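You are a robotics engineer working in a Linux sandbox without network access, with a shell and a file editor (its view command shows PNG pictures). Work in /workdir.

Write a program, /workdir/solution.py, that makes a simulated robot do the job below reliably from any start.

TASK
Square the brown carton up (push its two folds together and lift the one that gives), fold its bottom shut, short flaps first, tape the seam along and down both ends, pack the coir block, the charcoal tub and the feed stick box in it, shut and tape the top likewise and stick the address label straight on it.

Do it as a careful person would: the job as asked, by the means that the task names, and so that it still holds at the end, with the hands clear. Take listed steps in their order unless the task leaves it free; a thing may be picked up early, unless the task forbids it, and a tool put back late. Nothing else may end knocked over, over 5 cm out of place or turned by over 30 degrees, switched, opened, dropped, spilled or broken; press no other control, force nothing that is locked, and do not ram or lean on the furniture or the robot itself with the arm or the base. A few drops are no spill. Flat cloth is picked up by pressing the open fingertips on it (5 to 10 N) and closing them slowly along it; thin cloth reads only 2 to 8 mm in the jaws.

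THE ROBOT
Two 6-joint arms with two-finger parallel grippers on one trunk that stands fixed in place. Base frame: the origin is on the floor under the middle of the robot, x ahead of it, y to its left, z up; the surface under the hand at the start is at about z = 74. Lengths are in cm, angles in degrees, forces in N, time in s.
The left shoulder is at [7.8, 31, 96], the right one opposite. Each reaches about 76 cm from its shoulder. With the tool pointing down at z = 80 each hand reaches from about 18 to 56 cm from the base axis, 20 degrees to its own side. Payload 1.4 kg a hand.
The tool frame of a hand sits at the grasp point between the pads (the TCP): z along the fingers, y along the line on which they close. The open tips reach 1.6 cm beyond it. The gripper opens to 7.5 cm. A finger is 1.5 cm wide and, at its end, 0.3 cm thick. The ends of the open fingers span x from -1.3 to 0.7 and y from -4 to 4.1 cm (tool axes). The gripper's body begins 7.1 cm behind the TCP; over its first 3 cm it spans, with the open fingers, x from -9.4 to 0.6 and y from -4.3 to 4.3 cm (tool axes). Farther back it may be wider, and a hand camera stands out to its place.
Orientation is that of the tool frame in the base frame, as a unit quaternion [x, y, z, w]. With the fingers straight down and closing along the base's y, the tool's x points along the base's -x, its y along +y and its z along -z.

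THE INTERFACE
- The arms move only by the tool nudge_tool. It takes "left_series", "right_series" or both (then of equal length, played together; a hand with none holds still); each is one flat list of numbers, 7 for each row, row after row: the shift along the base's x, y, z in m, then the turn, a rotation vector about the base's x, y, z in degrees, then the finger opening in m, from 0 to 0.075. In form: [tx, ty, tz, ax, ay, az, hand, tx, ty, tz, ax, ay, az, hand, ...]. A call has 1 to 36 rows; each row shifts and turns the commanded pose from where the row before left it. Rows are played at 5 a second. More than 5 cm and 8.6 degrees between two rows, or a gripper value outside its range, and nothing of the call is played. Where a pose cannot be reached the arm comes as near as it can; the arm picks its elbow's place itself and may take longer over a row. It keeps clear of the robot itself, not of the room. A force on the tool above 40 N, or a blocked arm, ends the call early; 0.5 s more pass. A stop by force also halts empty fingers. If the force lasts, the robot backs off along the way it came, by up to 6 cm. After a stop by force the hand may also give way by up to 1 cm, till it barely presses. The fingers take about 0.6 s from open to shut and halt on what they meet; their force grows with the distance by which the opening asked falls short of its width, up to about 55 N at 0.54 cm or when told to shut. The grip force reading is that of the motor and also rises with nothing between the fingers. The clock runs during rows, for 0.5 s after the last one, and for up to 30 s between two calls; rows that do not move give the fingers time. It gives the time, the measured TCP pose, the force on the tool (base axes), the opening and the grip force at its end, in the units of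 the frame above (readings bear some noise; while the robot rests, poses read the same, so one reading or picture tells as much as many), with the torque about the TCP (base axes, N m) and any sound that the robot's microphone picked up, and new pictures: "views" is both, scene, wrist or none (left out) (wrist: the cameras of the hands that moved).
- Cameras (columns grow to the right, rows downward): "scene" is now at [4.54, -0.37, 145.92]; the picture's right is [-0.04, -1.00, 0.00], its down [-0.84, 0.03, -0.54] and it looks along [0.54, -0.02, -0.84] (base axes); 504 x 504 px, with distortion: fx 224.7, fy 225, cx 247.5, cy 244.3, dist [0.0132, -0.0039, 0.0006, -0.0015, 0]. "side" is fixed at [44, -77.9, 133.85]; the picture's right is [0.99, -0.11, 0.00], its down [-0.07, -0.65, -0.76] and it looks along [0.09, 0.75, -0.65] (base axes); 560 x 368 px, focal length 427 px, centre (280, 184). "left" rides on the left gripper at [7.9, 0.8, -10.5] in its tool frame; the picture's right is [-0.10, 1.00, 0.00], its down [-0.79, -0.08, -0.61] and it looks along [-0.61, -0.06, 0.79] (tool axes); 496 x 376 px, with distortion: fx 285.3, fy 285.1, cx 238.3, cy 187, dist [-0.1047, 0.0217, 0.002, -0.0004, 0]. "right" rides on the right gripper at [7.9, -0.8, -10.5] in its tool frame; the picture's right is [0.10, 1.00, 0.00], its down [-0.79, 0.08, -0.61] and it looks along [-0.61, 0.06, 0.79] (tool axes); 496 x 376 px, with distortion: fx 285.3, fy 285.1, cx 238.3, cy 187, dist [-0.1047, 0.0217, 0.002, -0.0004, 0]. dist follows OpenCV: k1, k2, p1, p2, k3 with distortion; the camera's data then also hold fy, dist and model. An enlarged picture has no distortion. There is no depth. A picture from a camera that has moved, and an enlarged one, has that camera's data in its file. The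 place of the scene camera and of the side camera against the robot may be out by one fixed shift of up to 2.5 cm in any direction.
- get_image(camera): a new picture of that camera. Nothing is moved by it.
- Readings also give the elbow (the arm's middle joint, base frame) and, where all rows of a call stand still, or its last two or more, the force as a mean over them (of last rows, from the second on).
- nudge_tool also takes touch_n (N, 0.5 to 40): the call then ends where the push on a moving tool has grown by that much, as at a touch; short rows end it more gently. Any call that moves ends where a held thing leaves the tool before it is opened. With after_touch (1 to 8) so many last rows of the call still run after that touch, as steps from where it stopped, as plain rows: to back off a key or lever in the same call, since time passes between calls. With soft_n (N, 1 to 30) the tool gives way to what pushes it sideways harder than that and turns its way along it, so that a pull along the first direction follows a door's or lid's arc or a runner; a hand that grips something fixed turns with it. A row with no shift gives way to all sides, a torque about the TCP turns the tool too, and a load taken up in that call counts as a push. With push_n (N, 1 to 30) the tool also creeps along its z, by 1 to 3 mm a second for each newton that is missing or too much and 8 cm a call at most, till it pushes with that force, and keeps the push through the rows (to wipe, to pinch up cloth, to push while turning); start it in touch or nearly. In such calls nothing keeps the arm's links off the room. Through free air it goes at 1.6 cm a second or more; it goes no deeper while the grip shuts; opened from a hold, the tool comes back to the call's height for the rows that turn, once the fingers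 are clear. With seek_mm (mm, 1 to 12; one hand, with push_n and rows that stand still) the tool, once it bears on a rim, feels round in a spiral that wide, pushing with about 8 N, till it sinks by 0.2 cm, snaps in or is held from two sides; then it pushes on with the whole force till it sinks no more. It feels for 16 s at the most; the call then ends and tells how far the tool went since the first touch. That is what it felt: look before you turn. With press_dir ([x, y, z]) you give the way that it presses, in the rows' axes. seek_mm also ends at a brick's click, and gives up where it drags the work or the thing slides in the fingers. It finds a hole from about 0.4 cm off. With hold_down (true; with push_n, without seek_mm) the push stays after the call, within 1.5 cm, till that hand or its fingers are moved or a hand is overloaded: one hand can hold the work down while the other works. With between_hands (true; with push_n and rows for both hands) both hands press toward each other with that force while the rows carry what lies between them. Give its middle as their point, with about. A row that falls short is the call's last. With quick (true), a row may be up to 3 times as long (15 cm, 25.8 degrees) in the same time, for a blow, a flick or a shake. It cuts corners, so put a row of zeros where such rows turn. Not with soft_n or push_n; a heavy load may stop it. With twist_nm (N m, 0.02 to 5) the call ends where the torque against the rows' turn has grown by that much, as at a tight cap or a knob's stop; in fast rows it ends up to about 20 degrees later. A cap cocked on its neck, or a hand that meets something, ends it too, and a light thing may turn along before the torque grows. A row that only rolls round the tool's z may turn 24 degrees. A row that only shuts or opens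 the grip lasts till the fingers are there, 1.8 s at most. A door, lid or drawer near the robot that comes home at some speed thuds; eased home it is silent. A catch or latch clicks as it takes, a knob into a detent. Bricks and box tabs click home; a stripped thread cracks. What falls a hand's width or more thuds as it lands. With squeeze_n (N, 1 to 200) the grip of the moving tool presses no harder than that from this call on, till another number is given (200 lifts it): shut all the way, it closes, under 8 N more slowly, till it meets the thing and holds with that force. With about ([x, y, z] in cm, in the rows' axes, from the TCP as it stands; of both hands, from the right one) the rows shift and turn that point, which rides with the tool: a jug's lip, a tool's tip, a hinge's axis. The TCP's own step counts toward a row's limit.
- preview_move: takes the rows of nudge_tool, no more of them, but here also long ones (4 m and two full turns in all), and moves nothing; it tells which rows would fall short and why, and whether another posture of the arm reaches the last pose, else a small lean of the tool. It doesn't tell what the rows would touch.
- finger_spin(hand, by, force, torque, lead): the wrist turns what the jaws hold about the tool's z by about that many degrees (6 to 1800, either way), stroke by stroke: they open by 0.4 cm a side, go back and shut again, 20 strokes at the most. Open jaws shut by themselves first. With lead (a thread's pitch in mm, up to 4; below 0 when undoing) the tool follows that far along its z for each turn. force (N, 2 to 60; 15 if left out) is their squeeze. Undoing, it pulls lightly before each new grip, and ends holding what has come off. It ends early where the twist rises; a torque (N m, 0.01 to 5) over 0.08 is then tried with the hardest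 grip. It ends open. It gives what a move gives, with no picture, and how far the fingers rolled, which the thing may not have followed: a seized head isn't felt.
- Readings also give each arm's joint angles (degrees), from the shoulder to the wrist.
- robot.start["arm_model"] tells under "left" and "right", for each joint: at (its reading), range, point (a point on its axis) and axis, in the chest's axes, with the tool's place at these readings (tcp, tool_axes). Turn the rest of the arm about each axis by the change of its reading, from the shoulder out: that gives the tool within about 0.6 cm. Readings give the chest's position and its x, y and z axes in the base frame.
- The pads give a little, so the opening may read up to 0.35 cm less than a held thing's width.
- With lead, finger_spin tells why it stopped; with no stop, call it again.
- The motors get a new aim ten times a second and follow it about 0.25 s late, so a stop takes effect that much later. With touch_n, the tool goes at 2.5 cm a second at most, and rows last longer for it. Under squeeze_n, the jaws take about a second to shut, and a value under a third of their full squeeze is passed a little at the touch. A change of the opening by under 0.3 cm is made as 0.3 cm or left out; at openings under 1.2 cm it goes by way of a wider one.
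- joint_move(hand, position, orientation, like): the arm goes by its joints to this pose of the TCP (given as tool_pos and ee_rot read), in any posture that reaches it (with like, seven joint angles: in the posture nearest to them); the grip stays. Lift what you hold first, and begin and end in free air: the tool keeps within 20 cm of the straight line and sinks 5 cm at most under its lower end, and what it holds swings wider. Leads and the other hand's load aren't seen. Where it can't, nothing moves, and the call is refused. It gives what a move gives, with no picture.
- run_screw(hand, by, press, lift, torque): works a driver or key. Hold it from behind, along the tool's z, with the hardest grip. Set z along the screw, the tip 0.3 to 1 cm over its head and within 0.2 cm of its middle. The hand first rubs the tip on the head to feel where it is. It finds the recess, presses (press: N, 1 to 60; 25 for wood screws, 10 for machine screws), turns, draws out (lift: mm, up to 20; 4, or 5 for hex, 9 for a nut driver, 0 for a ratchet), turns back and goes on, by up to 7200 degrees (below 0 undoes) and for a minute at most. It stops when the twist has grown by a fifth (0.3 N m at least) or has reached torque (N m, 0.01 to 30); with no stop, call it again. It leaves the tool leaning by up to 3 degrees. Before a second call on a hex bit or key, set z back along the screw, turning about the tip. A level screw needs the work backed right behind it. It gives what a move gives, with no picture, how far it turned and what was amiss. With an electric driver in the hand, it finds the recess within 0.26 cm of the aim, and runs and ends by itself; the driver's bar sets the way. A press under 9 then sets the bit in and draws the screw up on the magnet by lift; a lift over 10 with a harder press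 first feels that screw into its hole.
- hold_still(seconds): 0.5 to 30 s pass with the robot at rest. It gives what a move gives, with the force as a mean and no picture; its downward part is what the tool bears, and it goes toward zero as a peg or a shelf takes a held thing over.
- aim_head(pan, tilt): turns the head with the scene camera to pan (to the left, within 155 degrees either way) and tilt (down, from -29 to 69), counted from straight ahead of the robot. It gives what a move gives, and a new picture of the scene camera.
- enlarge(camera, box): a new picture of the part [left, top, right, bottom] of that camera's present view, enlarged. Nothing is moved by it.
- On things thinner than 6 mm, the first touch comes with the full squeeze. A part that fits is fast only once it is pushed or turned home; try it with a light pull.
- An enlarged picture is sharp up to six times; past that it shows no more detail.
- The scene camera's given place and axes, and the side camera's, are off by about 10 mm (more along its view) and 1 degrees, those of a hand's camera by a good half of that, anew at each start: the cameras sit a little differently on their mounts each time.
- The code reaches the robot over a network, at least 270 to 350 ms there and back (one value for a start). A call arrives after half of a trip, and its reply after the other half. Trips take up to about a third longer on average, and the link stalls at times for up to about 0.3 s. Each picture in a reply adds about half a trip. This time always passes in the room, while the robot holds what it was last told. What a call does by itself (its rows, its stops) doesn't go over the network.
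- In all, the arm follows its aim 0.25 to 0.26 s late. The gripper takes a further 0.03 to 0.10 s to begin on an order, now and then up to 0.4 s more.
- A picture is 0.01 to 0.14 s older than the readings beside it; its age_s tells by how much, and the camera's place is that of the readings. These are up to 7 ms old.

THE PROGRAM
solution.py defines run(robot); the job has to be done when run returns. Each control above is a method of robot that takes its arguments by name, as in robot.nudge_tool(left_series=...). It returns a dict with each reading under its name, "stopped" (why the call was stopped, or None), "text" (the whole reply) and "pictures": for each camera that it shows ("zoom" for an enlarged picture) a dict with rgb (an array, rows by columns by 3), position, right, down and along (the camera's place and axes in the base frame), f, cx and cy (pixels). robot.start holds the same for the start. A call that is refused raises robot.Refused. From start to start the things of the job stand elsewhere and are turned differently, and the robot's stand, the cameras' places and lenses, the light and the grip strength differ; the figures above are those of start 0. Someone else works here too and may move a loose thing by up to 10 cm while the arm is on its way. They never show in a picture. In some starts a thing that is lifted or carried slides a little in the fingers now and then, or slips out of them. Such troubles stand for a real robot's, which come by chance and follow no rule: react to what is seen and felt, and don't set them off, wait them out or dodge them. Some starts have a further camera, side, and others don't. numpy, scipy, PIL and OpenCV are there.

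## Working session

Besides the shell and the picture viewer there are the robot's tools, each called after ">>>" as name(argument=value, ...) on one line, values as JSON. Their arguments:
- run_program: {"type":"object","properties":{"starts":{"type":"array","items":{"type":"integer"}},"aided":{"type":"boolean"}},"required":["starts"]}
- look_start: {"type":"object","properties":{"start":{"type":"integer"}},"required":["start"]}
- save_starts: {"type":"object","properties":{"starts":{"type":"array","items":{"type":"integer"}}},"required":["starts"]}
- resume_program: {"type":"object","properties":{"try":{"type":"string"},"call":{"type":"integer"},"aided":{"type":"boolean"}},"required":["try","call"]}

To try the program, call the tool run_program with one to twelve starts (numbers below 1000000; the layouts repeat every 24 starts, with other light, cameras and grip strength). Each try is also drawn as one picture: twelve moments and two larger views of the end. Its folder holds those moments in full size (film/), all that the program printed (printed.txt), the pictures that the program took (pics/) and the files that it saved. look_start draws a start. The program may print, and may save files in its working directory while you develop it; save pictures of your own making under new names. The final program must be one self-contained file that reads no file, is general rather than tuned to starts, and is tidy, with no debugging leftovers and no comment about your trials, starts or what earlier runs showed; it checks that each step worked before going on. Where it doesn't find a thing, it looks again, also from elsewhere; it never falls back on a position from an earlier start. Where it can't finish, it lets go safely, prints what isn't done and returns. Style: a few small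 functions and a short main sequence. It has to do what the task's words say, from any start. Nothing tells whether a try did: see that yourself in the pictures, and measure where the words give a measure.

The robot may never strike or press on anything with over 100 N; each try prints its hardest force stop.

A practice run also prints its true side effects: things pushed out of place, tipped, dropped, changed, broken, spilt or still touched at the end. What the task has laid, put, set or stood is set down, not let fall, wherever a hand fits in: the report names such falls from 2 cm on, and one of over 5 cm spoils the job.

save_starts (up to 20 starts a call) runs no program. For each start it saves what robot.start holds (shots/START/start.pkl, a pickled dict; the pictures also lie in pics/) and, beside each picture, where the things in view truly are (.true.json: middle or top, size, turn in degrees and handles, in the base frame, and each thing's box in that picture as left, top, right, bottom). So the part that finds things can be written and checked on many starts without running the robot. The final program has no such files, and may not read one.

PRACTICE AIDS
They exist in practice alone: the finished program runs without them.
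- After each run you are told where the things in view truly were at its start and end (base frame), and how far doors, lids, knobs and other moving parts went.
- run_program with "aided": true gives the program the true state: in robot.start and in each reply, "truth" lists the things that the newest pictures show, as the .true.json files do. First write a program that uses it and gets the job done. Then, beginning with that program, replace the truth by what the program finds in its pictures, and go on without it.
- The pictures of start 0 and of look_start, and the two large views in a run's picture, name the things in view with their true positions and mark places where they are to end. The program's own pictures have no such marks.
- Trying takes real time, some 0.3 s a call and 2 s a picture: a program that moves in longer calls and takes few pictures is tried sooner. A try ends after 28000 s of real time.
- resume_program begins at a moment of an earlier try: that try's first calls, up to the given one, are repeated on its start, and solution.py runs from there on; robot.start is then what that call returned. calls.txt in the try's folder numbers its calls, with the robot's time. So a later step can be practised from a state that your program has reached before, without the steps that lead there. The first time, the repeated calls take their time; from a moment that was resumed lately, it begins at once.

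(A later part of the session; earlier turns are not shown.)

View /workdir/tmp/a.png

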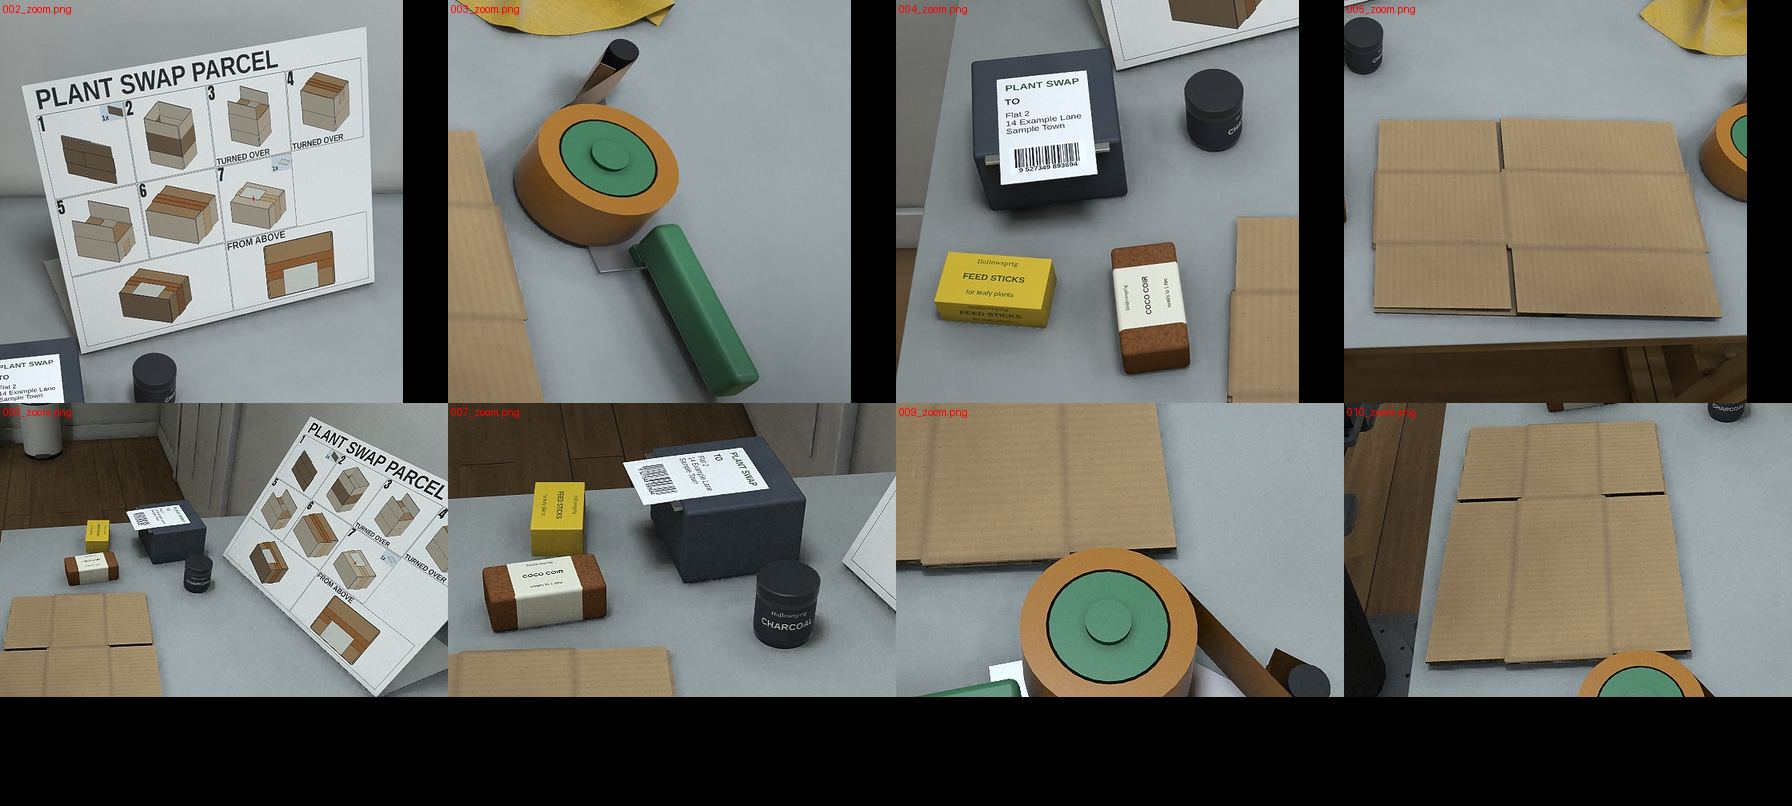

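```bash
cd /workdir && cat > src/a_geo.py <<'EOF'
import copy
import cv2
import numpy as np
from scipy.ndimage import map_coordinates
from scipy.optimize import least_squares
from scipy.spatial.transform import Rotation

X, Y, Z = np.eye(3)
SIDE = {"left": 1.0, "right": -1.0}
TABLE = 74.0
OPEN, SHUT = 7.5, 0.0


class Failed(Exception):
    """A step did not work and could not be put right."""


# ---------------------------------------------------------------- geometry

def vec(*values):
    return np.array(values, float)


def norm(v):
    return float(np.linalg.norm(v))


def unit(v):
    return np.asarray(v, float) / norm(v)


def from_rotvec(degrees):
    return cv2.Rodrigues(np.radians(np.asarray(degrees, float)))[0]


def rotvec(matrix):
    return Rotation.from_matrix(matrix).as_rotvec(degrees=True)


def rot(axis, degrees):
    return from_rotvec(unit(axis) * degrees)


def sin(degrees):
    return np.sin(np.radians(degrees))


def cos(degrees):
    return np.cos(np.radians(degrees))


def heading(degrees):
    return vec(cos(degrees), sin(degrees), 0)


def bearing(v):
    return float(np.degrees(np.arctan2(v[1], v[0])))


def wrap(degrees, period=360.0):
    return (degrees + period / 2) % period - period / 2


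def cross(a, b):
    return vec(a[1] * b[2] - a[2] * b[1], a[2] * b[0] - a[0] * b[2], a[0] * b[1] - a[1] * b[0])


def tool_axes(along, camera_side):
    """Tool frame with its fingers along one direction and its camera towards another."""
    z = unit(along)
    x = unit(camera_side - z * np.dot(camera_side, z))
    return np.column_stack([x, cross(z, x), z])


class Pose:
    """A place and axes. pose @ other chains two poses, pose @ points carries points into the room."""

    def __init__(self, pos=(0, 0, 0), axes=np.eye(3)):
        self.pos, self.axes = np.array(pos, float), np.array(axes, float)

    def __matmul__(self, other):
        if isinstance(other, Pose):
            return Pose(self @ other.pos, self.axes @ other.axes)
        return self.pos + np.asarray(other, float) @ self.axes.T

    def __add__(self, shift):
        return Pose(self.pos + shift, self.axes)

    def inverse(self):
        return Pose(-self.pos @ self.axes, self.axes.T)

    def turned(self, matrix, about):
        return Pose(about + matrix @ (self.pos - about), matrix @ self.axes)

    def towards(self, other, part):
        turn = from_rotvec(rotvec(other.axes @ self.axes.T) * part)
        return Pose(self.pos + (other.pos - self.pos) * part, turn @ self.axes)

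    def gap(self, other):
        return norm(other.pos - self.pos), norm(rotvec(other.axes @ self.axes.T))


def placed(point, axes, at):
    """The pose with these axes that puts its own point `at` on `point`."""
    return Pose(point - axes @ at, axes)


def level(x, y, yaw, z=TABLE):
    return Pose((x, y, z), rot(Z, yaw))


# ---------------------------------------------------------------- arm kinematics

JOINT_LOW = vec(-148, -88, 2, -88, -88, -118)
JOINT_HIGH = vec(148, 118, 175, 88, 88, 118)
WRIST_TO_TCP = vec(4.4, 0, 16.63)
UPPER, FORE, FORE_BEND, WRIST = 26.4, 25.22, 13.76, 7.4
TIP = vec(0.2, 0, 1.6)
DOWN = tool_axes(-Z, -X)


def arm_base(hand):
    return vec(6, 30 * SIDE[hand], 96)


def arm_links(hand, q):
    """Shoulder, elbow, wrist joint, wrist centre and the tool pose for joint angles."""
    out, side = heading(q[0]), heading(q[0] + 90)
    upper, fore, last = (out * sin(a) + Z * cos(a) for a in (q[1], q[1] + q[2] - FORE_BEND, sum(q[1:4])))
    shoulder = arm_base(hand) + 2 * out
    elbow = shoulder + UPPER * upper
    joint = elbow + FORE * fore
    centre = joint + WRIST * last
    axes = np.column_stack([cross(side, last), side, last]) @ rot(X, q[4]) @ rot(Z, q[5])
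    return shoulder, elbow, joint, centre, Pose(centre + axes @ WRIST_TO_TCP, axes)


def tool_pose(hand, q):
    return arm_links(hand, q)[4]


def joints_for(hand, pose):
    """Elbow-up joint angles for a tool pose, and how many degrees they keep from their limits."""
    centre = pose @ -WRIST_TO_TCP - arm_base(hand)
    out, side = heading(bearing(centre)), heading(bearing(centre) + 90)
    z = pose.axes[:, 2]
    swing = -np.degrees(np.arcsin(np.clip(z @ side, -1, 1)))
    pitch = wrap(np.degrees(np.arctan2(z @ out, z[2])) - 135) + 135
    last = out * sin(pitch) + Z * cos(pitch)
    unrolled = np.column_stack([cross(side, last), side, last]) @ rot(X, swing)
    roll = bearing(pose.axes[:, 0] @ unrolled)
    joint = centre - WRIST * last - 2 * out
    reach = norm(joint)
    bend = np.arccos(np.clip((reach ** 2 - UPPER ** 2 - FORE ** 2) / (2 * UPPER * FORE), -1, 1))
    lift = np.degrees(np.arctan2(joint @ out, joint[2])
                      - np.arctan2(FORE * np.sin(bend), UPPER + FORE * np.cos(bend)))
    elbow = np.degrees(bend) + FORE_BEND
    q = vec(bearing(centre), lift, elbow, pitch - lift - elbow, swing, roll)
    return q, min((q - JOINT_LOW).min(), (JOINT_HIGH - q).min(), 4 * (UPPER + FORE - 0.5 - reach))


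class Arm:
    """Converts between the poses that an arm's motors read and where its hand truly is."""

    def __init__(self, hand):
        self.hand = hand
        self.mount = np.zeros(3)
        self.set_errors(np.zeros(15))

    def set_errors(self, errors):
        self.errors, self.offsets = errors, errors[:6]
        self.base = Pose(errors[6:9]) @ Pose().turned(from_rotvec(errors[9:12]), arm_base(self.hand))
        self.camera_turn = from_rotvec(errors[12:15])

    def pose_at(self, q):
        return self.base @ tool_pose(self.hand, q + self.offsets)

    def joints(self, pose):
        q, margin = joints_for(self.hand, self.base.inverse() @ pose)
        q = q - self.offsets
        return q, min(margin, (q - JOINT_LOW).min(), (JOINT_HIGH - q).min())

    def true(self, reading):
        return self.pose_at(joints_for(self.hand, reading)[0])

    def reading(self, pose):
        return tool_pose(self.hand, self.joints(pose)[0])

    def camera(self, q, nominal):
        return self.pose_at(q) @ Pose(nominal.pos + self.mount, self.camera_turn @ nominal.axes)


EOF
cat > src/b_view.py <<'EOF'
# ---------------------------------------------------------------- pictures

class View:
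    """A picture together with the camera that took it."""

    def __init__(self, picture):
        self.rgb = np.asarray(picture["rgb"])
        axes = np.column_stack([picture["right"], picture["down"], picture["along"]])
        self.camera = Pose(picture["position"], Rotation.from_matrix(axes).as_matrix())
        self.focal = vec(picture["f"], picture.get("fy", picture["f"]))
        self.centre = vec(picture["cx"], picture["cy"])
        self.dist = np.array(picture.get("dist", [0] * 5), float)
        self.size = vec(*self.rgb.shape[1::-1])

    def pixels(self, points):
        p = self.camera.inverse() @ points
        depth = np.maximum(p[..., 2], 0.5)
        x, y = np.clip(p[..., 0] / depth, -1.6, 1.6), np.clip(p[..., 1] / depth, -1.6, 1.6)
        k1, k2, p1, p2, _ = self.dist
        r2 = x * x + y * y
        gain = 1 + k1 * r2 + k2 * r2 * r2
        return self.centre + self.focal * np.stack([x * gain + 2 * p1 * x * y + p2 * (r2 + 2 * x * x),
                                                    y * gain + p1 * (r2 + 2 * y * y) + 2 * p2 * x * y], -1)

    def rays(self, pixels):
        flat = (np.asarray(pixels, float).reshape(-1, 1, 2) - self.centre) / self.focal
        flat = cv2.undistortPoints(flat, np.eye(3), self.dist)[:, 0]
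        rays = np.column_stack([flat, np.ones(len(flat))]) @ self.camera.axes.T
        return rays.reshape(np.shape(pixels)[:-1] + (3,))

    def on_plane(self, pixels, point, normal=Z):
        rays, eye = self.rays(pixels), self.camera.pos
        return eye + rays * (np.dot(point - eye, normal) / (rays @ normal))[..., None]

    def shows(self, pixels, border=2):
        return ((pixels > border) & (pixels < self.size - 1 - border)).all(-1)

    def warmth(self):
        """How much redder than blue each pixel is; card stands out from the table by this."""
        rgb = self.rgb.astype(np.float32)
        return cv2.GaussianBlur((rgb[..., 0] - rgb[..., 2]) / (rgb.sum(2) + 10), (0, 0), 0.7)


def sample(image, pixels, order=1):
    return map_coordinates(image, [pixels[..., 1], pixels[..., 0]], order=order, mode="nearest")


class Edges:
    """Points along the straight edges of a thing, each with the way out of the thing."""

    def __init__(self, segments, spacing=0.5):
        rows = [(a + (b - a) * part, unit(b - a), out)
                for a, b, out in (np.array(s, float) for s in segments)
                for part in np.linspace(0, 1, max(2, int(norm(b - a) / spacing)))]
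        self.points, self.along, self.out = (np.array(column) for column in zip(*rows))

    def in_view(self, view, pose):
        """The points' pixels and the outward normals of the edges there."""
        at = view.pixels(pose @ self.points)
        normal = (view.pixels(pose @ (self.points + 0.1 * self.along)) - at)[:, ::-1] * (1, -1)
        normal /= np.linalg.norm(normal, axis=1, keepdims=True) + 1e-9
        outward = ((view.pixels(pose @ (self.points + 0.1 * self.out)) - at) * normal).sum(1)
        return at, normal * np.sign(outward)[:, None]


class Match:
    """Where a picture shows the card's edges, looked for within `reach` pixels of where they should be."""

    def __init__(self, view, edges, pose, reach, shift=(0, 0)):
        at, normal = edges.in_view(view, pose)
        at = at + shift
        steps = np.arange(-reach - 1.5, reach + 1.6, 0.5)
        lines = at[:, None] + normal[:, None] * steps[:, None]
        warmth = sample(view.warmth(), lines)
        dark = cv2.dilate((view.rgb.max(2) < 0.45 * np.percentile(view.rgb, 80)).astype(np.uint8), np.ones((5, 5)))
        hidden = (sample(dark, lines, 0) > 0) | ~view.shows(lines)
        drop = (warmth[:, :-4] - warmth[:, 4:]) * ~(hidden[:, :-4] | hidden[:, 4:])
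        drop *= warmth[:, 4:] < 0.6 * warmth[:, :-4] + 0.02
        best = drop[:, 1:-1].argmax(1) + 1
        before, peak, after = (drop[np.arange(len(at)), best + k] for k in (-1, 0, 1))
        offset = steps[best + 2] + 0.25 * (before - after) / np.minimum(before - 2 * peak + after, -1e-6)
        found = (peak > 0.035) & (before > 0) & (after > 0)
        self.view, self.points = view, edges.points[found]
        self.pixels, self.normal = (at + normal * offset[:, None])[found], normal[found]

    def misfit(self, pose):
        return ((self.view.pixels(pose @ self.points) - self.pixels) * self.normal).sum(1)


def best_shift(view, edges, pose, reach):
    """The shift in the picture that lays the most of these edges on edges of card."""
    at, normal = edges.in_view(view, pose)
    warmth = cv2.GaussianBlur(view.warmth(), (0, 0), 2.5)
    grid = np.arange(-reach, reach + 1, 3.0)
    shifts = np.stack(np.meshgrid(grid, grid), -1).reshape(-1, 1, 2)
    drop = sample(warmth, at + shifts - 7 * normal) - sample(warmth, at + shifts + 7 * normal)
    return shifts[(np.clip(drop, -0.15, 0.15) * view.shows(at + shifts)).sum(1).argmax(), 0]


def fingertips(pictures):
    """The pixels of the two open fingertips, from hand pictures with bright things behind them."""
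    bright = np.percentile([p.max(2) for p in pictures], 75, axis=0).astype(np.float32)
    bright = cv2.resize(bright, None, fx=4, fy=4, interpolation=cv2.INTER_CUBIC)
    rows = len(bright)
    limit = (np.percentile(bright[rows * 2 // 3:], 20) + np.median(bright[rows // 4:rows // 2])) / 2
    mask = cv2.morphologyEx((bright < limit).astype(np.uint8), cv2.MORPH_OPEN, np.ones((5, 5)))
    mask[:rows * 3 // 10] = 0
    labels = cv2.connectedComponents(mask)[1]
    v, u = np.nonzero(labels == np.bincount(labels[rows * 3 // 4:].ravel())[1:].argmax() + 1)
    pixels = (np.column_stack([u, v]) + 0.5) / 4 - 0.5
    tips = []
    for side in (-1, 1):
        half = pixels[(pixels[:, 0] - bright.shape[1] / 8) * side > 25]
        height = half @ vec(-0.3 * side, -1)
        tips.append(half[height > height.max() - 1].mean(0))
    return np.array(tips)


EOF
cat > src/c_rig.py <<'EOF'
# ---------------------------------------------------------------- the robot

def hand_camera(hand):
    s = SIDE[hand]
    along, down = vec(-0.61, -0.06 * s, 0.79), vec(-0.79, -0.08 * s, -0.61)
    return Pose((7.9, 0.8 * s, -10.5), tool_axes(along, cross(down, along)))


class Rig:
    """The robot, moved and read in true room coordinates."""

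    def __init__(self, robot):
        self.robot, self.state = robot, robot.start
        self.arms = {hand: Arm(hand) for hand in SIDE}
        self.sent = {hand: self.read(hand) for hand in SIDE}
        self.grip = {hand: OPEN for hand in SIDE}
        self.head = Pose()

    def read(self, hand, state=None):
        state = state or self.state
        return Pose(state[hand + "_tool_pos"], Rotation.from_quat(state[hand + "_ee_rot"]).as_matrix())

    def pose(self, hand):
        return self.arms[hand].true(self.read(hand))

    def aim(self, hand):
        return self.arms[hand].true(self.sent[hand])

    def force(self, hand):
        return np.array(self.state[hand + "_wrist_force"])

    def width(self, hand):
        return self.state[hand + "_gripper_width"]

    def _steps(self, ways, speed):
        """Cuts the hands' ways into rows of equal number."""
        steps = {hand: [] for hand in ways}
        last = {hand: self.aim(hand) for hand in ways}
        for leg in zip(*ways.values()):
            gaps = [last[hand].gap(pose) for hand, pose in zip(ways, leg)]
            count = int(max(max(length / speed, angle / min(7.0, 4 * speed)) for length, angle in gaps) + 0.999) or 1
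            for hand, pose in zip(ways, leg):
                steps[hand] += [last[hand].towards(pose, (k + 1) / count) for k in range(count)]
                last[hand] = pose
        return steps

    def _rows(self, hand, poses):
        rows, last = [], self.sent[hand]
        for pose in poses:
            reading = self.arms[hand].reading(pose)
            rows.append([*(reading.pos - last.pos) / 100, *rotvec(reading.axes @ last.axes.T), self.grip[hand] / 100])
            last = reading
        return [float(value) for row in rows for value in row], last

    def move(self, ways, speed=3.0, grip=None, rest=0, **options):
        """Moves hands along {hand: pose or poses}, speed cm a row; tells whether they went all the way."""
        ways = {hand: [way] if isinstance(way, Pose) else list(way) for hand, way in ways.items()}
        steps = {hand: poses + poses[-1:] * rest for hand, poses in self._steps(ways, speed).items()}
        if grip is not None:
            self.grip.update({hand: grip for hand in ways})
        for first in range(0, len(next(iter(steps.values()))), 36):
            for hand, poses in steps.items():
                options[hand + "_series"], self.sent[hand] = self._rows(hand, poses[first:first + 36])
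            self.state = self.robot.nudge_tool(**options)
            if self.state["stopped"] or "out of reach" in self.state["text"]:
                self.sent.update({hand: self.read(hand) for hand in ways})
                return False
        return True

    def set_grip(self, hand, width, **options):
        self.move({hand: self.aim(hand)}, grip=width, rest=1, **options)
        return self.width(hand)

    def joint_way(self, hand, start, goal):
        arm = self.arms[hand]
        a, b = arm.joints(start)[0], arm.joints(goal)[0]
        return [arm.pose_at(a + (b - a) * part) for part in np.linspace(0, 1, int(abs(b - a).max() / 6) + 2)[1:]]

    def _view(self, camera, reply, name):
        view = View(reply["pictures"][name])
        if camera in SIDE:
            reading = self.read(camera)
            view.q, view.nominal = joints_for(camera, reading)[0], reading.inverse() @ view.camera
        else:
            view.nominal = view.camera
        view.source = camera
        return self.locate(view)

    def locate(self, view):
        """Gives a view its camera's true pose."""
        known = view.source in SIDE
        view.camera = self.arms[view.source].camera(view.q, view.nominal) if known else self.head @ view.nominal
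        return view

    def look(self, camera):
        return self._view(camera, self.robot.get_image(camera=camera), camera)

    def zoom(self, points, camera="scene"):
        """An enlarged picture round these points."""
        whole = self._view(camera, self.robot.start, camera)
        if camera in SIDE:
            whole.nominal = hand_camera(camera)
            self.locate(whole)
        pixels = whole.pixels(points)
        low, high = pixels.min(0), pixels.max(0)
        half = whole.size * min(0.5, max(((high - low) / whole.size).max() / 2, 0.06))
        middle = np.clip((low + high) / 2, half, whole.size - half)
        box = [float(value) for value in (*(middle - half), *(middle + half))]
        return self._view(camera, self.robot.enlarge(camera=camera, box=box), "zoom")


EOF
cat > src/d_cal.py <<'EOF'
# ---------------------------------------------------------------- calibration on the flat carton

FLAT_MIDDLE = vec(0, -7.5, 1)
FLAT_CORNERS = np.array([(u, v, 0.8) for u in (-12.7, 12.7) for v in (-26, 11)])
FLAT_EDGES = Edges([edge for s in (-1, 1) for edge in (
    ((12.7 * s, -24.5, 1.25), (12.7 * s, -5, 1.25), (s, 0, 0)),
    ((12.7 * s, -3, 0.3), (12.7 * s, 10, 0.3), (s, 0, 0)),
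    ((6 * s, 10.7, 0.5), (11.5 * s, 10.7, 0.5), Y),
    ((6 * s, -25.7, 1.2), (11.5 * s, -25.7, 1.2), -Y),
    ((0.3 * s, 11.1, 0.6), (4 * s, 11.1, 0.6), Y),
    ((0.3 * s, -26.1, 1.1), (4 * s, -26.1, 1.1), -Y))])
ARM_SPREAD = vec(1, 1.5, 1.5, 5, 3, 4, 2, 2, 1.5, 1, 1, 1, 0.5, 0.5, 0.5)
HEAD_SPREAD = vec(1.5, 1.5, 1.5, 1, 1, 1)


def looking_pose(hand, eye, target, fingers_side):
    """The tool pose that puts the hand's camera at eye, with the target just above the fingers."""
    down = tool_axes(target - eye, fingers_side)
    axes = np.column_stack([-down[:, 1], down[:, 0], down[:, 2]]) @ rot(X, -11)
    return Pose(eye, axes) @ hand_camera(hand).inverse()


def lowest(pose):
    return (pose @ np.array([(0, 4, 2), (0, -4, 2), (10, 0, -10), (-10, 4, -7), (-10, -4, -7)]))[:, 2].min()


def survey_poses(rig, hand, middle, count):
    """Looking poses above the carton that differ as much as can be in the wrist's joints."""
    arm, options = rig.arms[hand], []
    for back in (-24, -14, -4, 4):
        for aside in (-22, -11, 0, 11, 22):
            for height in (26, 33):
                for side in range(0, 360, 30):
                    pose = looking_pose(hand, middle + vec(back, aside, height), middle, heading(side))
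                    q, margin = arm.joints(pose)
                    if margin > 8 and lowest(pose) > TABLE + 13 and pose.pos[0] > 20 and abs(q[4]) < 60:
                        options.append((q, pose))
    weight = vec(1, 0.5, 0.5, 1, 1, 0.5)
    chosen = [min(options, key=lambda o: o[1].axes[2, 2] + abs(o[0][5]) / 300)]
    while len(chosen) < count:
        chosen.append(max(options, key=lambda o: min(norm((o[0] - c[0]) * weight) for c in chosen)))
    ordered = chosen[:1]
    while len(ordered) < count:
        left = [c for c in chosen if not any(c is o for o in ordered)]
        ordered.append(min(left, key=lambda c: norm(c[0] - ordered[-1][0])))
    return [pose for _, pose in ordered]


class Survey:
    """Fits the errors of both arms and of the head to pictures of the flat carton."""

    def __init__(self, rig, carton):
        self.rig, self.matches = rig, []
        self.eye = np.array(rig.robot.start["pictures"]["scene"]["position"])
        self.start = vec(*carton.pos[:2], bearing(carton.axes[:, 0]))
        self.spread = np.concatenate([ARM_SPREAD, ARM_SPREAD, HEAD_SPREAD, (4, 4, 4)])
        self.values = np.zeros(len(self.spread))
        self.apply(self.values)

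    def apply(self, values):
        for arm, errors in zip(self.rig.arms.values(), (values[:15], values[15:30])):
            arm.set_errors(errors)
        self.rig.head = Pose(values[30:33]) @ Pose().turned(from_rotvec(values[33:36]), self.eye)
        self.carton = level(*(self.start + values[36:]))

    def misfit(self, values):
        self.apply(values)
        parts = [values / self.spread]
        for hand, arm in self.rig.arms.items():
            for q in self.anchors(hand):
                parts.append((arm.pose_at(q).pos - tool_pose(hand, q).pos) / 0.7)
        for match in self.matches:
            self.rig.locate(match.view)
            pixels = match.misfit(self.carton) / match.scale
            parts.append(0.25 * np.sign(pixels) * np.sqrt(np.log1p(pixels ** 2)))
        return np.concatenate(parts)

    @staticmethod
    def anchors(hand):
        """Postures with the hand straight down, where the readings place the fingertips well."""
        return [joints_for(hand, Pose((x, y * SIDE[hand], 80), DOWN))[0] for x, y in ((32, 32), (32, 8), (48, 20))]

    def solve(self):
        self.values = least_squares(self.misfit, self.values, x_scale=self.spread, max_nfev=12).x
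        self.apply(self.values)

    def add(self, view, reach):
        """Takes a picture into the fit, if it shows enough of the carton's outline."""
        edges, own = FLAT_EDGES, np.zeros(6)
        pose = lambda x: Pose(x[:3]) @ self.carton.turned(from_rotvec(x[3:]), view.camera.pos)
        shift = best_shift(view, edges, self.carton, reach)
        for window in (18, 10, 5, 3):
            match = Match(view, edges, pose(own), window, shift)
            own = least_squares(lambda x: np.r_[match.misfit(pose(x)), x[:3] / 2, x[3:] / 4], own,
                                loss="cauchy", f_scale=window / 6).x
            shift = (0, 0)
        if (abs(match.misfit(pose(own))) < 1).sum() < 70:
            return False
        self.matches.append(match)
        for match.scale in (20.0, 1.5):
            self.solve()
        return True


def find_mount(arm, views):
    """Where the hand's camera sits on its mount, from the fingertips in its pictures."""
    tips, view = fingertips([v.rgb for v in views]), copy.copy(views[0])

    def misfit(shift):
        view.camera = view.nominal + shift
        return (view.pixels([(0.6, -3.9, 1.6), (0.6, 3.9, 1.6)]) - tips).ravel()
    fit = least_squares(misfit, np.zeros(3))
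    if abs(fit.fun).max() < 4 and norm(fit.x) < 3:
        arm.mount = fit.x


EOF
cat > src/dev1.py <<'EOF'
np.set_printoptions(precision=2, suppress=True, linewidth=160)
def T(rig, cam='scene'):
    r=rig.robot.get_image(camera=cam); return {t['name']:t for t in r.get('truth') or []}
def angles(T):
    s=[]
    for n,t in T.items():
        if 'now' in t:
            w=n.split()[2:]; s.append('%s%s=%.0f'%('K' if w[0]=='back' else w[0][0].upper(),w[1][0],t['now']))
    return ' '.join(sorted(s,key=lambda a:a[1]+a[0]))
def flat_truth(T):
    b=T['brown carton back wall']; yaw=bearing(-np.array(b['axis'])); c=np.array(b['centre'])+15*heading(yaw+90); return level(c[0],c[1],yaw)
def show(rig,tag,*hands):
    for h in hands or SIDE:
        p=rig.pose(h); a=rig.aim(h)
        print(tag,h[0],'t%.0f'%rig.state['t'],'pos',p.pos,'lag',p.pos-a.pos,rotvec(p.axes@a.axes.T).round(1),'F',rig.force(h),'w',rig.width(h),(rig.state['stopped'] or '')[:60])
def extra(rig):
    e=[l for l in rig.state['text'].split('\n') if not l.startswith(('stop','t:','left_','right_','chest','head')) and 'joints allow' not in l]
    if e: print('    ',' | '.join(e)[:300])
def save(name,view,*sets):
    im=view.rgb.copy()
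    for pts,col in zip(sets,((255,0,0),(0,255,0),(0,0,255))):
        for p in view.pixels(np.reshape(pts,(-1,3))): cv2.circle(im,tuple(int(round(a)) for a in p),1,col,-1)
    cv2.imwrite(name+'.png',im[...,::-1])
EOF
cat > tmp/e.py <<'EOF'
PARK={h:Pose((24,42*SIDE[h],99),DOWN) for h in SIDE}
def travel(rig,h,goal,**kw):
    return rig.move({h:rig.joint_way(h,rig.aim(h),goal)},speed=4,**kw)
def calibrate(rig,carton):
    S=Survey(rig,carton)
    rig.move({h:PARK[h] for h in SIDE},speed=4)
    ok=S.add(rig.zoom(carton@(FLAT_CORNERS*1.25)),45); 
    for h in ('right','left'):
        views=[]
        for k,pose in enumerate(survey_poses(rig,h,S.carton@FLAT_MIDDLE,7)):
            travel(rig,h,pose,rest=2); v=rig.look(h); views.append(v)
            if k in(0,3,6): find_mount(rig.arms[h],views); rig.locate(v)
            ok=S.add(v,66 if k<2 else 36)
            if not ok: print('skip',h,k)
        travel(rig,h,PARK[h])
    return S
def run(robot):
    rig=Rig(robot); tr=flat_truth({t['name']:t for t in robot.start['truth']})
    t0=time.process_time()
    S=calibrate(rig,tr.turned(rot(Z,2),tr.pos)+vec(1,-1,0))
    print('cpu',time.process_time()-t0,'t',rig.state['t'])
    print('carton err',S.carton.pos-tr.pos,rotvec(S.carton.axes@tr.axes.T),'head',S.values[30:36])
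    for h,a in rig.arms.items(): print(h,a.errors.round(1),a.mount)
    print([(len(m.points),round(float(np.median(abs(m.misfit(S.carton)))),1)) for m in S.matches])
import time
EOF
cat > m <<'EOF'
#!/bin/bash
cd /workdir; ./b.py src/[a-y]_*.py src/dev1.py tmp/e.py "$@"
EOF
chmod +x m; ./m; python3 - <<'EOF'
exec(open('/workdir/solution.py').read())
import pickle,time
class R: start=pickle.load(open('/workdir/shots/21/start.pkl','rb'))
rig=Rig(R)
for h in SIDE:
  for mid in (vec(53,-31,75),vec(31,-16,75)):
    t=time.time()
    for p in survey_poses(rig,h,mid,7): print(h,p.pos,joints_for(h,p)[0].round(0))
    print(time.time()-t)
EOF
```

```text
left [ 38.38 -14.98  93.97] [-44.  39.  73.  31.  21. -60.]
left [ 37.9  -13.99  92.68] [ -42.   31.  110.  -16.   27. -104.]
left [ 35.02 -17.69  93.15] [-73.  55.  54.  42. -46.  45.]
left [ 41.91 -17.94  91.79] [-65.  49.  71.  17. -32.  80.]
left [ 48.35 -18.16  91.57] [-55.  57.  50.  34. -11.  88.]
left [ 34.42 -23.77  96.61] [-78.  59.  51.  33. -56. 105.]
left [ 33.69 -15.8   97.75] [-75.  33.  96.   2. -48. 103.]
0.05486583709716797
left [22.17 -2.41 99.29] [-64.  19.  78.  71.  -3.  -9.]
left [20.36 -3.4  92.41] [-86.  14. 113.  34. -38.  32.]
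left [31.6  -1.89 98.02] [-60.   7. 104.  42.  -5.  85.]
left [31.15 -2.11 91.37] [-57.   1. 139.  -3.   3. 109.]
left [ 26.22 -15.98  94.86] [-81.  46.  59.  69. -33.  95.]
left [30.43 -0.22 96.91] [-29.  25.  95.  56.  48. -55.]
left [22.79  0.97 97.3 ] [ -35.  -12.  143.   10.   40. -101.]
0.0566868782043457
right [ 47.21 -30.98  90.71] [-2. 42. 63. 73. -0.  4.]
right [ 36.73 -40.9   97.4 ] [-46.  26.  96.  74. -51.  28.]
right [ 35.83 -33.14  96.95] [-36. -12. 142.  24. -47.  88.]
right [ 36.73 -17.49  94.57] [ 24.  -7. 122.  42.  19.  90.]
right [ 42.94 -21.88  95.58] [ 37.  23. 106.  49.  54. -72.]
right [ 36.69 -44.48  94.55] [-28.  -3. 117.  44. -21. -83.]
right [ 36.3  -36.08  91.78] [   1.  -25.  165.  -12.    9. -104.]
0.05790901184082031
right [ 23.66 -22.22  97.7 ] [ 21.  -8. 113.  75.  -5.  -4.]
right [ 23.94 -31.47  91.92] [-34.  19. 118.  79. -38. -22.]
right [ 26.98 -28.22  92.19] [   4.  -42.  150.   47.  -15. -107.]
right [ 20.21 -14.77  95.29] [ 89.  -0. 132.  66.  45. -43.]
right [ 23.51 -11.4   91.51] [ 42. -17. 135.  49.   8. 108.]
right [ 33.46 -18.35  95.14] [  0.   7. 113.  67. -27.  96.]
right [ 26.22 -31.63  96.51] [-55. -16. 145.  72. -50. 103.]
0.05682039260864258
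```

>>> run_program(starts=[1,15,21], aided=true)

```text
start 1: the program ran to its end; ended at 100 s after 33 calls; force stops 0; side effects: none; picture: runs/016_start1/film.png
truly, at the start (base frame, cm): brown carton middle [43.0, -14.5, 74.2], turned -90.0 degrees; coir block middle [34.0, 3.0, 75.8], turned -2.0 degrees; brown carton inside top [38.5, -14.5, 81.8], turned -90.0 degrees; charcoal tub middle [35.0, 15.2, 76.8], turned -20.0 degrees; feed stick box middle [45.6, 13.3, 75.5], turned 180.0 degrees; address label middle [54.5, 7.0, 81.5], turned -90.0 degrees; brown carton back bottom flap middle [34.1, -29.5, 75.1], turned to 0.0 degrees (shut 90.0, open 0.0); brown carton back wall middle [43.0, -29.5, 75.1], turned to 178.0 degrees (shut 90.0, open 0.0); brown carton right bottom flap middle [34.5, -33.0, 74.4], turned to -0.0 degrees (shut 90.0, open 0.0); brown carton front bottom flap middle [34.1, -14.5, 74.2], turned to 0.0 degrees (shut 90.0, open 0.0); brown carton right wall middle [43.0, -33.0, 74.4], turned to 2.0 degrees (shut 90.0, open 0.0); brown carton left bottom flap middle [34.5, -11.0, 74.8], turned to 0.0 degrees (shut 90.0, open 0.0); brown carton left wall middle [43.0, -11.0, 74.8], turned to 2.0 degrees (shut 90.0, open 0.0); brown carton back top flap middle [51.9, -29.5, 75.1], turned to 0.0 degrees (shut 90.0, open 0.0); brown carton right top flap middle [51.5, -33.0, 74.4], turned to -0.0 degrees (shut 90.0, open 0.0); brown carton front top flap middle [51.9, -14.5, 74.2], turned to 0.0 degrees (shut 90.0, open 0.0)
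truly, at the end (base frame, cm): brown carton middle [43.0, -14.5, 74.2], turned -90.0 degrees; coir block middle [34.0, 3.0, 75.8], turned -2.0 degrees; brown carton inside top [38.5, -14.5, 81.8], turned -90.0 degrees; charcoal tub middle [35.0, 15.2, 76.8], turned -20.0 degrees; feed stick box middle [45.6, 13.3, 75.5], turned 180.0 degrees; address label middle [54.5, 7.0, 81.5], turned -90.0 degrees; brown carton back bottom flap middle [34.1, -29.5, 75.1], turned to 0.0 degrees (shut 90.0, open 0.0); brown carton right bottom flap middle [34.5, -33.0, 74.4], turned to -0.0 degrees (shut 90.0, open 0.0); brown carton back wall middle [43.0, -29.5, 75.1], turned to 178.0 degrees (shut 90.0, open 0.0); brown carton front bottom flap middle [34.1, -14.5, 74.2], turned to 0.0 degrees (shut 90.0, open 0.0); brown carton right wall middle [43.0, -33.0, 74.4], turned to 2.0 degrees (shut 90.0, open 0.0); brown carton left bottom flap middle [34.5, -11.0, 74.8], turned to 0.0 degrees (shut 90.0, open 0.0); brown carton left wall middle [43.0, -11.0, 74.8], turned to 2.0 degrees (shut 90.0, open 0.0); brown carton back top flap middle [51.9, -29.5, 75.1], turned to 0.0 degrees (shut 90.0, open 0.0); brown carton right top flap middle [51.5, -33.0, 74.4], turned to -0.0 degrees (shut 90.0, open 0.0); green tape gun middle [44.7, -50.2, 76.9], turned 4.0 degrees
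truly, parts that move: brown carton back bottom flap turns from 90 (shut) to 0 (open) degrees: 0 at the start, 0 to 0 on the way, 0 at the end; brown carton back wall turns from 90 (shut) to 0 (open) degrees: 178 at the start, 178 to 178 on the way, 178 at the end; brown carton right bottom flap turns from 90 (shut) to 0 (open) degrees: -0 at the start, -0 to -0 on the way, -0 at the end; brown carton front bottom flap turns from 90 (shut) to 0 (open) degrees: 0 at the start, 0 to 0 on the way, 0 at the end; brown carton right wall turns from 90 (shut) to 0 (open) degrees: 2 at the start, 2 to 2 on the way, 2 at the end; brown carton left bottom flap turns from 90 (shut) to 0 (open) degrees: 0 at the start, 0 to 0 on the way, 0 at the end; brown carton left wall turns from 90 (shut) to 0 (open) degrees: 2 at the start, 2 to 2 on the way, 2 at the end; brown carton back top flap turns from 90 (shut) to 0 (open) degrees: 0 at the start, 0 to 0 on the way, 0 at the end
cpu 21.63534976 t 99.4
carton err [-0.09  0.11  0.  ] [ 0.    0.   -0.53] head [ 1.76 -1.68 -2.48 -0.69 -0.42  0.49]
left [-0.2  0.1 -0.3 -7.   0.1 -3.5 -2.8  1.3  0.2 -0.4  0.1 -0.2  0.4 -0.   0. ] [ 0.22 -0.19  0.46]
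right [-0.2 -0.1  0.2 -1.  -0.7 -0.9 -0.2  0.3  0.2 -0.3  0.3 -0.2 -0.3 -0.3 -0.2] [ 0.22  0.07 -0.13]
[(137, 0.5), (127, 0.6), (167, 0.3), (134, 0.5), (112, 0.7), (105, 0.6), (132, 0.6), (101, 0.8), (149, 0.4), (111, 1.4), (110, 1.4), (133, 0.4), (125, 0.6), (180, 0.3), (143, 0.4)]

start 15: the program ran to its end; ended at 89 s after 32 calls; force stops 0; side effects: none; picture: runs/016_start15/film.png
truly, at the start (base frame, cm): brown carton middle [43.0, -9.5, 74.2], turned -90.0 degrees; coir block middle [34.0, 8.0, 75.8], turned -2.0 degrees; brown carton inside top [38.5, -9.5, 81.8], turned -90.0 degrees; charcoal tub middle [30.6, 17.8, 76.8], turned 121.0 degrees; feed stick box middle [45.0, 12.5, 75.5], turned -94.0 degrees; address label middle [54.5, 12.0, 81.5], turned -90.0 degrees; brown carton front bottom flap middle [34.1, -9.5, 74.2], turned to 0.0 degrees (shut 90.0, open 0.0); brown carton left bottom flap middle [34.5, -6.0, 74.8], turned to 0.0 degrees (shut 90.0, open 0.0); brown carton back bottom flap middle [34.1, -24.5, 75.1], turned to 0.0 degrees (shut 90.0, open 0.0); brown carton left wall middle [43.0, -6.0, 74.8], turned to 2.0 degrees (shut 90.0, open 0.0); brown carton right bottom flap middle [34.5, -28.0, 74.4], turned to -0.0 degrees (shut 90.0, open 0.0); brown carton back wall middle [43.0, -24.5, 75.1], turned to 178.0 degrees (shut 90.0, open 0.0); brown carton right wall middle [43.0, -28.0, 74.4], turned to 2.0 degrees (shut 90.0, open 0.0); brown carton left top flap middle [51.5, -6.0, 74.8], turned to 0.0 degrees (shut 90.0, open 0.0); brown carton front top flap middle [51.9, -9.5, 74.2], turned to 0.0 degrees (shut 90.0, open 0.0); label feeder middle [57.1, 12.0, 77.7], turned -90.0 degrees
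truly, at the end (base frame, cm): brown carton middle [43.0, -9.5, 74.2], turned -90.0 degrees; coir block middle [34.0, 8.0, 75.8], turned -2.0 degrees; brown carton inside top [38.5, -9.5, 81.8], turned -90.0 degrees; charcoal tub middle [30.6, 17.8, 76.8], turned 121.0 degrees; feed stick box middle [45.0, 12.5, 75.5], turned -94.0 degrees; address label middle [54.5, 12.0, 81.5], turned -90.0 degrees; brown carton right bottom flap middle [34.5, -28.0, 74.4], turned to -0.0 degrees (shut 90.0, open 0.0); brown carton back bottom flap middle [34.1, -24.5, 75.1], turned to 0.0 degrees (shut 90.0, open 0.0); green tape gun middle [44.7, -45.2, 76.9], turned 4.0 degrees; brown carton right wall middle [43.0, -28.0, 74.4], turned to 2.0 degrees (shut 90.0, open 0.0); brown carton back wall middle [43.0, -24.5, 75.1], turned to 178.0 degrees (shut 90.0, open 0.0); brown carton right top flap middle [51.5, -28.0, 74.4], turned to -0.0 degrees (shut 90.0, open 0.0); brown carton back top flap middle [51.9, -24.5, 75.1], turned to 0.0 degrees (shut 90.0, open 0.0); brown carton front bottom flap middle [34.1, -9.5, 74.2], turned to 0.0 degrees (shut 90.0, open 0.0); brown carton left bottom flap middle [34.5, -6.0, 74.8], turned to 0.0 degrees (shut 90.0, open 0.0)
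truly, parts that move: brown carton front bottom flap turns from 90 (shut) to 0 (open) degrees: 0 at the start, 0 to 0 on the way, 0 at the end; brown carton left bottom flap turns from 90 (shut) to 0 (open) degrees: 0 at the start, 0 to 0 on the way, 0 at the end; brown carton back bottom flap turns from 90 (shut) to 0 (open) degrees: 0 at the start, 0 to 0 on the way, 0 at the end; brown carton left wall turns from 90 (shut) to 0 (open) degrees: 2 at the start, 2 to 2 on the way, 2 at the end; brown carton right bottom flap turns from 90 (shut) to 0 (open) degrees: -0 at the start, -0 to -0 on the way, -0 at the end; brown carton back wall turns from 90 (shut) to 0 (open) degrees: 178 at the start, 178 to 178 on the way, 178 at the end; brown carton right wall turns from 90 (shut) to 0 (open) degrees: 2 at the start, 2 to 2 on the way, 2 at the end; brown carton left top flap turns from 90 (shut) to 0 (open) degrees: 0 at the start, 0 to 0 on the way, 0 at the end
cpu 16.415698551000002 t 89.0
carton err [-0.04 -0.05  0.  ] [0.   0.   0.03] head [ 0.51  1.05 -2.17  0.8   0.19  0.51]
left [-0.1  0.7 -0.3 -2.  -0.9  1.7 -0.9 -0.2  0.3  0.2 -0.3 -0.1  0.2 -0.1  0.1] [ 0.71 -0.02 -0.47]
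right [-0.  -0.4  0.5 -0.6  0.2  3.1 -0.1 -0.1 -0.  -0.2 -0.1 -0.  -0.1 -0.7  0. ] [ 0.08  0.18 -0.37]
[(137, 0.3), (160, 0.4), (104, 0.5), (149, 0.5), (157, 0.5), (112, 0.3), (112, 0.3), (112, 0.3), (153, 0.6), (158, 0.5), (128, 0.4), (158, 0.5), (111, 0.5), (183, 0.4), (124, 0.7)]

start 21: the program ran to its end; ended at 99 s after 33 calls; force stops 0; side effects: none; picture: runs/016_start21/film.png
truly, at the start (base frame, cm): brown carton middle [53.0, -24.5, 74.2], turned -90.0 degrees; coir block middle [44.0, -7.0, 75.8], turned -2.0 degrees; brown carton inside top [48.5, -24.5, 81.8], turned -90.0 degrees; charcoal tub middle [38.4, 4.4, 76.8], turned -84.0 degrees; feed stick box middle [56.0, -6.4, 75.5], turned 76.0 degrees; address label middle [64.5, -3.0, 81.5], turned -90.0 degrees; brown carton left bottom flap middle [44.5, -21.0, 74.8], turned to 0.0 degrees (shut 90.0, open 0.0); brown carton front bottom flap middle [44.1, -24.5, 74.2], turned to 0.0 degrees (shut 90.0, open 0.0); brown carton back bottom flap middle [44.1, -39.5, 75.1], turned to 0.0 degrees (shut 90.0, open 0.0); brown carton left wall middle [53.0, -21.0, 74.8], turned to 2.0 degrees (shut 90.0, open 0.0); brown carton back wall middle [53.0, -39.5, 75.1], turned to 178.0 degrees (shut 90.0, open 0.0); brown carton left top flap middle [61.5, -21.0, 74.8], turned to 0.0 degrees (shut 90.0, open 0.0); brown carton front top flap middle [61.9, -24.5, 74.2], turned to 0.0 degrees (shut 90.0, open 0.0); brown carton back top flap middle [61.9, -39.5, 75.1], turned to 0.0 degrees (shut 90.0, open 0.0)
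truly, at the end (base frame, cm): brown carton middle [53.0, -24.5, 74.2], turned -90.0 degrees; coir block middle [44.0, -7.0, 75.8], turned -2.0 degrees; brown carton inside top [48.5, -24.5, 81.8], turned -90.0 degrees; charcoal tub middle [38.4, 4.4, 76.8], turned -84.0 degrees; feed stick box middle [56.0, -6.4, 75.5], turned 76.0 degrees; address label middle [64.5, -3.0, 81.5], turned -90.0 degrees; brown carton back bottom flap middle [44.1, -39.5, 75.1], turned to 0.0 degrees (shut 90.0, open 0.0); brown carton right bottom flap middle [44.5, -43.0, 74.4], turned to -0.0 degrees (shut 90.0, open 0.0); brown carton front bottom flap middle [44.1, -24.5, 74.2], turned to 0.0 degrees (shut 90.0, open 0.0); brown carton back wall middle [53.0, -39.5, 75.1], turned to 178.0 degrees (shut 90.0, open 0.0); brown carton left bottom flap middle [44.5, -21.0, 74.8], turned to 0.0 degrees (shut 90.0, open 0.0); brown carton left wall middle [53.0, -21.0, 74.8], turned to 2.0 degrees (shut 90.0, open 0.0); green tape gun middle [54.7, -60.2, 76.9], turned 4.0 degrees
truly, parts that move: brown carton left bottom flap turns from 90 (shut) to 0 (open) degrees: 0 at the start, 0 to 0 on the way, 0 at the end; brown carton front bottom flap turns from 90 (shut) to 0 (open) degrees: 0 at the start, 0 to 0 on the way, 0 at the end; brown carton back bottom flap turns from 90 (shut) to 0 (open) degrees: 0 at the start, 0 to 0 on the way, 0 at the end; brown carton left wall turns from 90 (shut) to 0 (open) degrees: 2 at the start, 2 to 2 on the way, 2 at the end; brown carton back wall turns from 90 (shut) to 0 (open) degrees: 178 at the start, 178 to 178 on the way, 178 at the end; brown carton left top flap turns from 90 (shut) to 0 (open) degrees: 0 at the start, 0 to 0 on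 the way, 0 at the end; brown carton front top flap turns from 90 (shut) to 0 (open) degrees: 0 at the start, 0 to 0 on the way, 0 at the end; brown carton back top flap turns from 90 (shut) to 0 (open) degrees: 0 at the start, 0 to 0 on the way, 0 at the end
cpu 16.019955375 t 98.7
carton err [ 0.12 -0.33  0.  ] [0.   0.   0.05] head [-0.37 -0.58  0.06 -0.04  0.2  -0.71]
left [ 0.3  0.5 -0.1  1.8  1.7  1.6  0.6 -0.3 -0.2  0.4 -0.6  0.3 -0.   0.2 -0. ] [-0.29  0.09  0.79]
right [ 0.1  0.3  0.1 -3.   0.5  1.5 -1.1 -0.4  0.   0.1 -0.4  0.1 -0.1 -0.4  0. ] [ 0.66 -0.08 -0.74]
[(100, 0.3), (107, 0.5), (154, 0.4), (138, 0.3), (112, 0.5), (169, 0.4), (133, 0.4), (114, 0.5), (121, 0.5), (131, 0.4), (139, 0.6), (187, 0.4), (174, 0.5), (143, 0.5), (158, 0.3)]
```

```bash
cd /workdir && cat > src/harness.py <<'EOF'

import pickle as _pk, traceback as _tb, sys as _sys, types as _ty, time
class _Count:
    def __init__(s,robot,n,start): s._r=robot; s.n=n; s.start=start; s.Refused=robot.Refused; s.log=[]
    def __getattr__(s,name):
        def call(**kw):
            s.n+=1; r=getattr(s._r,name)(**kw); s.log.append((s.n,name,kw,r)); return r
        return call
def _reg():
    m=_ty.ModuleType('sol'); _sys.modules['sol']=m
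    for k,v in list(globals().items()):
        if isinstance(v,type) and v.__module__ in(__name__,'builtins','sol') and k[0].isupper() and k!='Rotation':
            try: v.__module__='sol'; setattr(m,k,v)
            except TypeError: pass
def run(robot):
    _reg()
    if _RESUME:
        n,start,job=_pk.load(open(_RESUME,'rb')); r=_Count(robot,n,start); job.rig.robot=r; job.rig.state=robot.start if 'left_tool_pos' in robot.start else job.rig.state
    else:
        r=_Count(robot,0,robot.start); job=Job(r)
    try:
        for step in PLAN:
            step(job); job.rig.robot=None
            _pk.dump((r.n,r.start,job),open('ck_%s.pkl'%step.__name__,'wb')); job.rig.robot=r
            print('-- %s done, call %d, t %.0f'%(step.__name__,r.n,job.rig.state['t']))
    except Exception:
        print(_tb.format_exc()[-900:])
    if _LOG: _pk.dump(r.log,open('log.pkl','wb'))
    if _AWAY: robot.aim_head(pan=120,tilt=0)
EOF
cat > m <<'EOF'
#!/usr/bin/env python3
"""m step1,step2,.. [RUN CKPT] [+log] [+stay] : builds solution.py = src/[a-y]_*.py + dev1 + tmp/e.py + harness"""
import sys,glob,os,pickle,pickletools
os.chdir('/workdir'); fl=[x for x in sys.argv[1:] if x[0]=='+']; a=[x for x in sys.argv[1:] if x[0]!='+']
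src=''.join(open(f).read() for f in sorted(glob.glob('src/[a-y]_*.py'))+['src/dev1.py','tmp/e.py'])
res=None
if len(a)>1:
    runs=[r for r in sorted(glob.glob('/workdir/runs/*'+('' if a[1]=='last' else a[1]+'*'))) if os.path.exists(r+'/ck_%s.pkl'%a[2])]
    res=runs[-1]+'/ck_%s.pkl'%a[2]
    n=next(arg for op,arg,_ in pickletools.genops(open(res,'rb')) if op.name.startswith('BININT'))
    print('resume',os.path.basename(runs[-1]),'call',n)
open('solution.py','w').write(src+'\nPLAN=[%s]\n_RESUME=%r\n_LOG=%r\n_AWAY=%r\n'%(a[0],res,'+log' in fl,'+stay' not in fl)+open('src/harness.py').read())
compile(open('solution.py').read(),'solution.py','exec')
EOF
cat >> src/dev1.py <<'EOF'
PARK={h:Pose((24,42*SIDE[h],99),DOWN) for h in SIDE}
def travel(rig,h,goal,**kw):
    return rig.move({h:rig.joint_way(h,rig.aim(h),goal)},speed=4,**kw)
class Job:
    def __init__(s,robot): s.rig=Rig(robot)
def cal(job):
    rig=job.rig; carton=flat_truth({t['name']:t for t in rig.robot.start['truth']})
    S=Survey(rig,carton)
    rig.move({h:PARK[h] for h in SIDE},speed=4)
    S.add(rig.zoom(carton@(FLAT_CORNERS*1.25)),45)
    for h in ('right','left'):
        views=[]
        for k,pose in enumerate(survey_poses(rig,h,S.carton@FLAT_MIDDLE,7)):
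            travel(rig,h,pose,rest=2); v=rig.look(h); views.append(v)
            if k in(0,3,6): find_mount(rig.arms[h],views); rig.locate(v)
            if not S.add(v,66 if k<2 else 36): print('skip',h,k)
        travel(rig,h,PARK[h])
    job.flat=S.carton; job.T=T(rig)
KP=vec(80,80,80,13,13,13)
def loaded(h,pose,F,at=None):
    "command that makes the tool at pose push with F (N) at point at"
    q=joints_for(h,pose)[0]; at=pose@TIP if at is None else at; loc=pose.inverse()@at
    J=np.array([(tool_pose(h,q+e*.01)@loc-at)/.01 for e in np.eye(6)])
    return tool_pose(h,q+np.degrees(J@F/100*57.3/KP))
def sidezoom(rig,centre,half):
    r=rig.robot; v=View(r.start['pictures']['side']); p=v.pixels(centre); k=half*v.focal[0]/norm(centre-v.camera.pos); kx=k*560/368
    r=r.enlarge(camera='side',box=[float(max(0,p[0]-kx)),float(max(0,p[1]-k)),float(min(560,p[0]+kx)),float(min(368,p[1]+k))])
    return {t['name']:t for t in r.get('truth') or []}
def box(c,h): return np.array([np.array(c)+vec(a,b,0)*h for a in(-1,1) for b in(-1,1)])
EOF
echo "" > tmp/e.py; ./m cal
```

```text
(no output)
```

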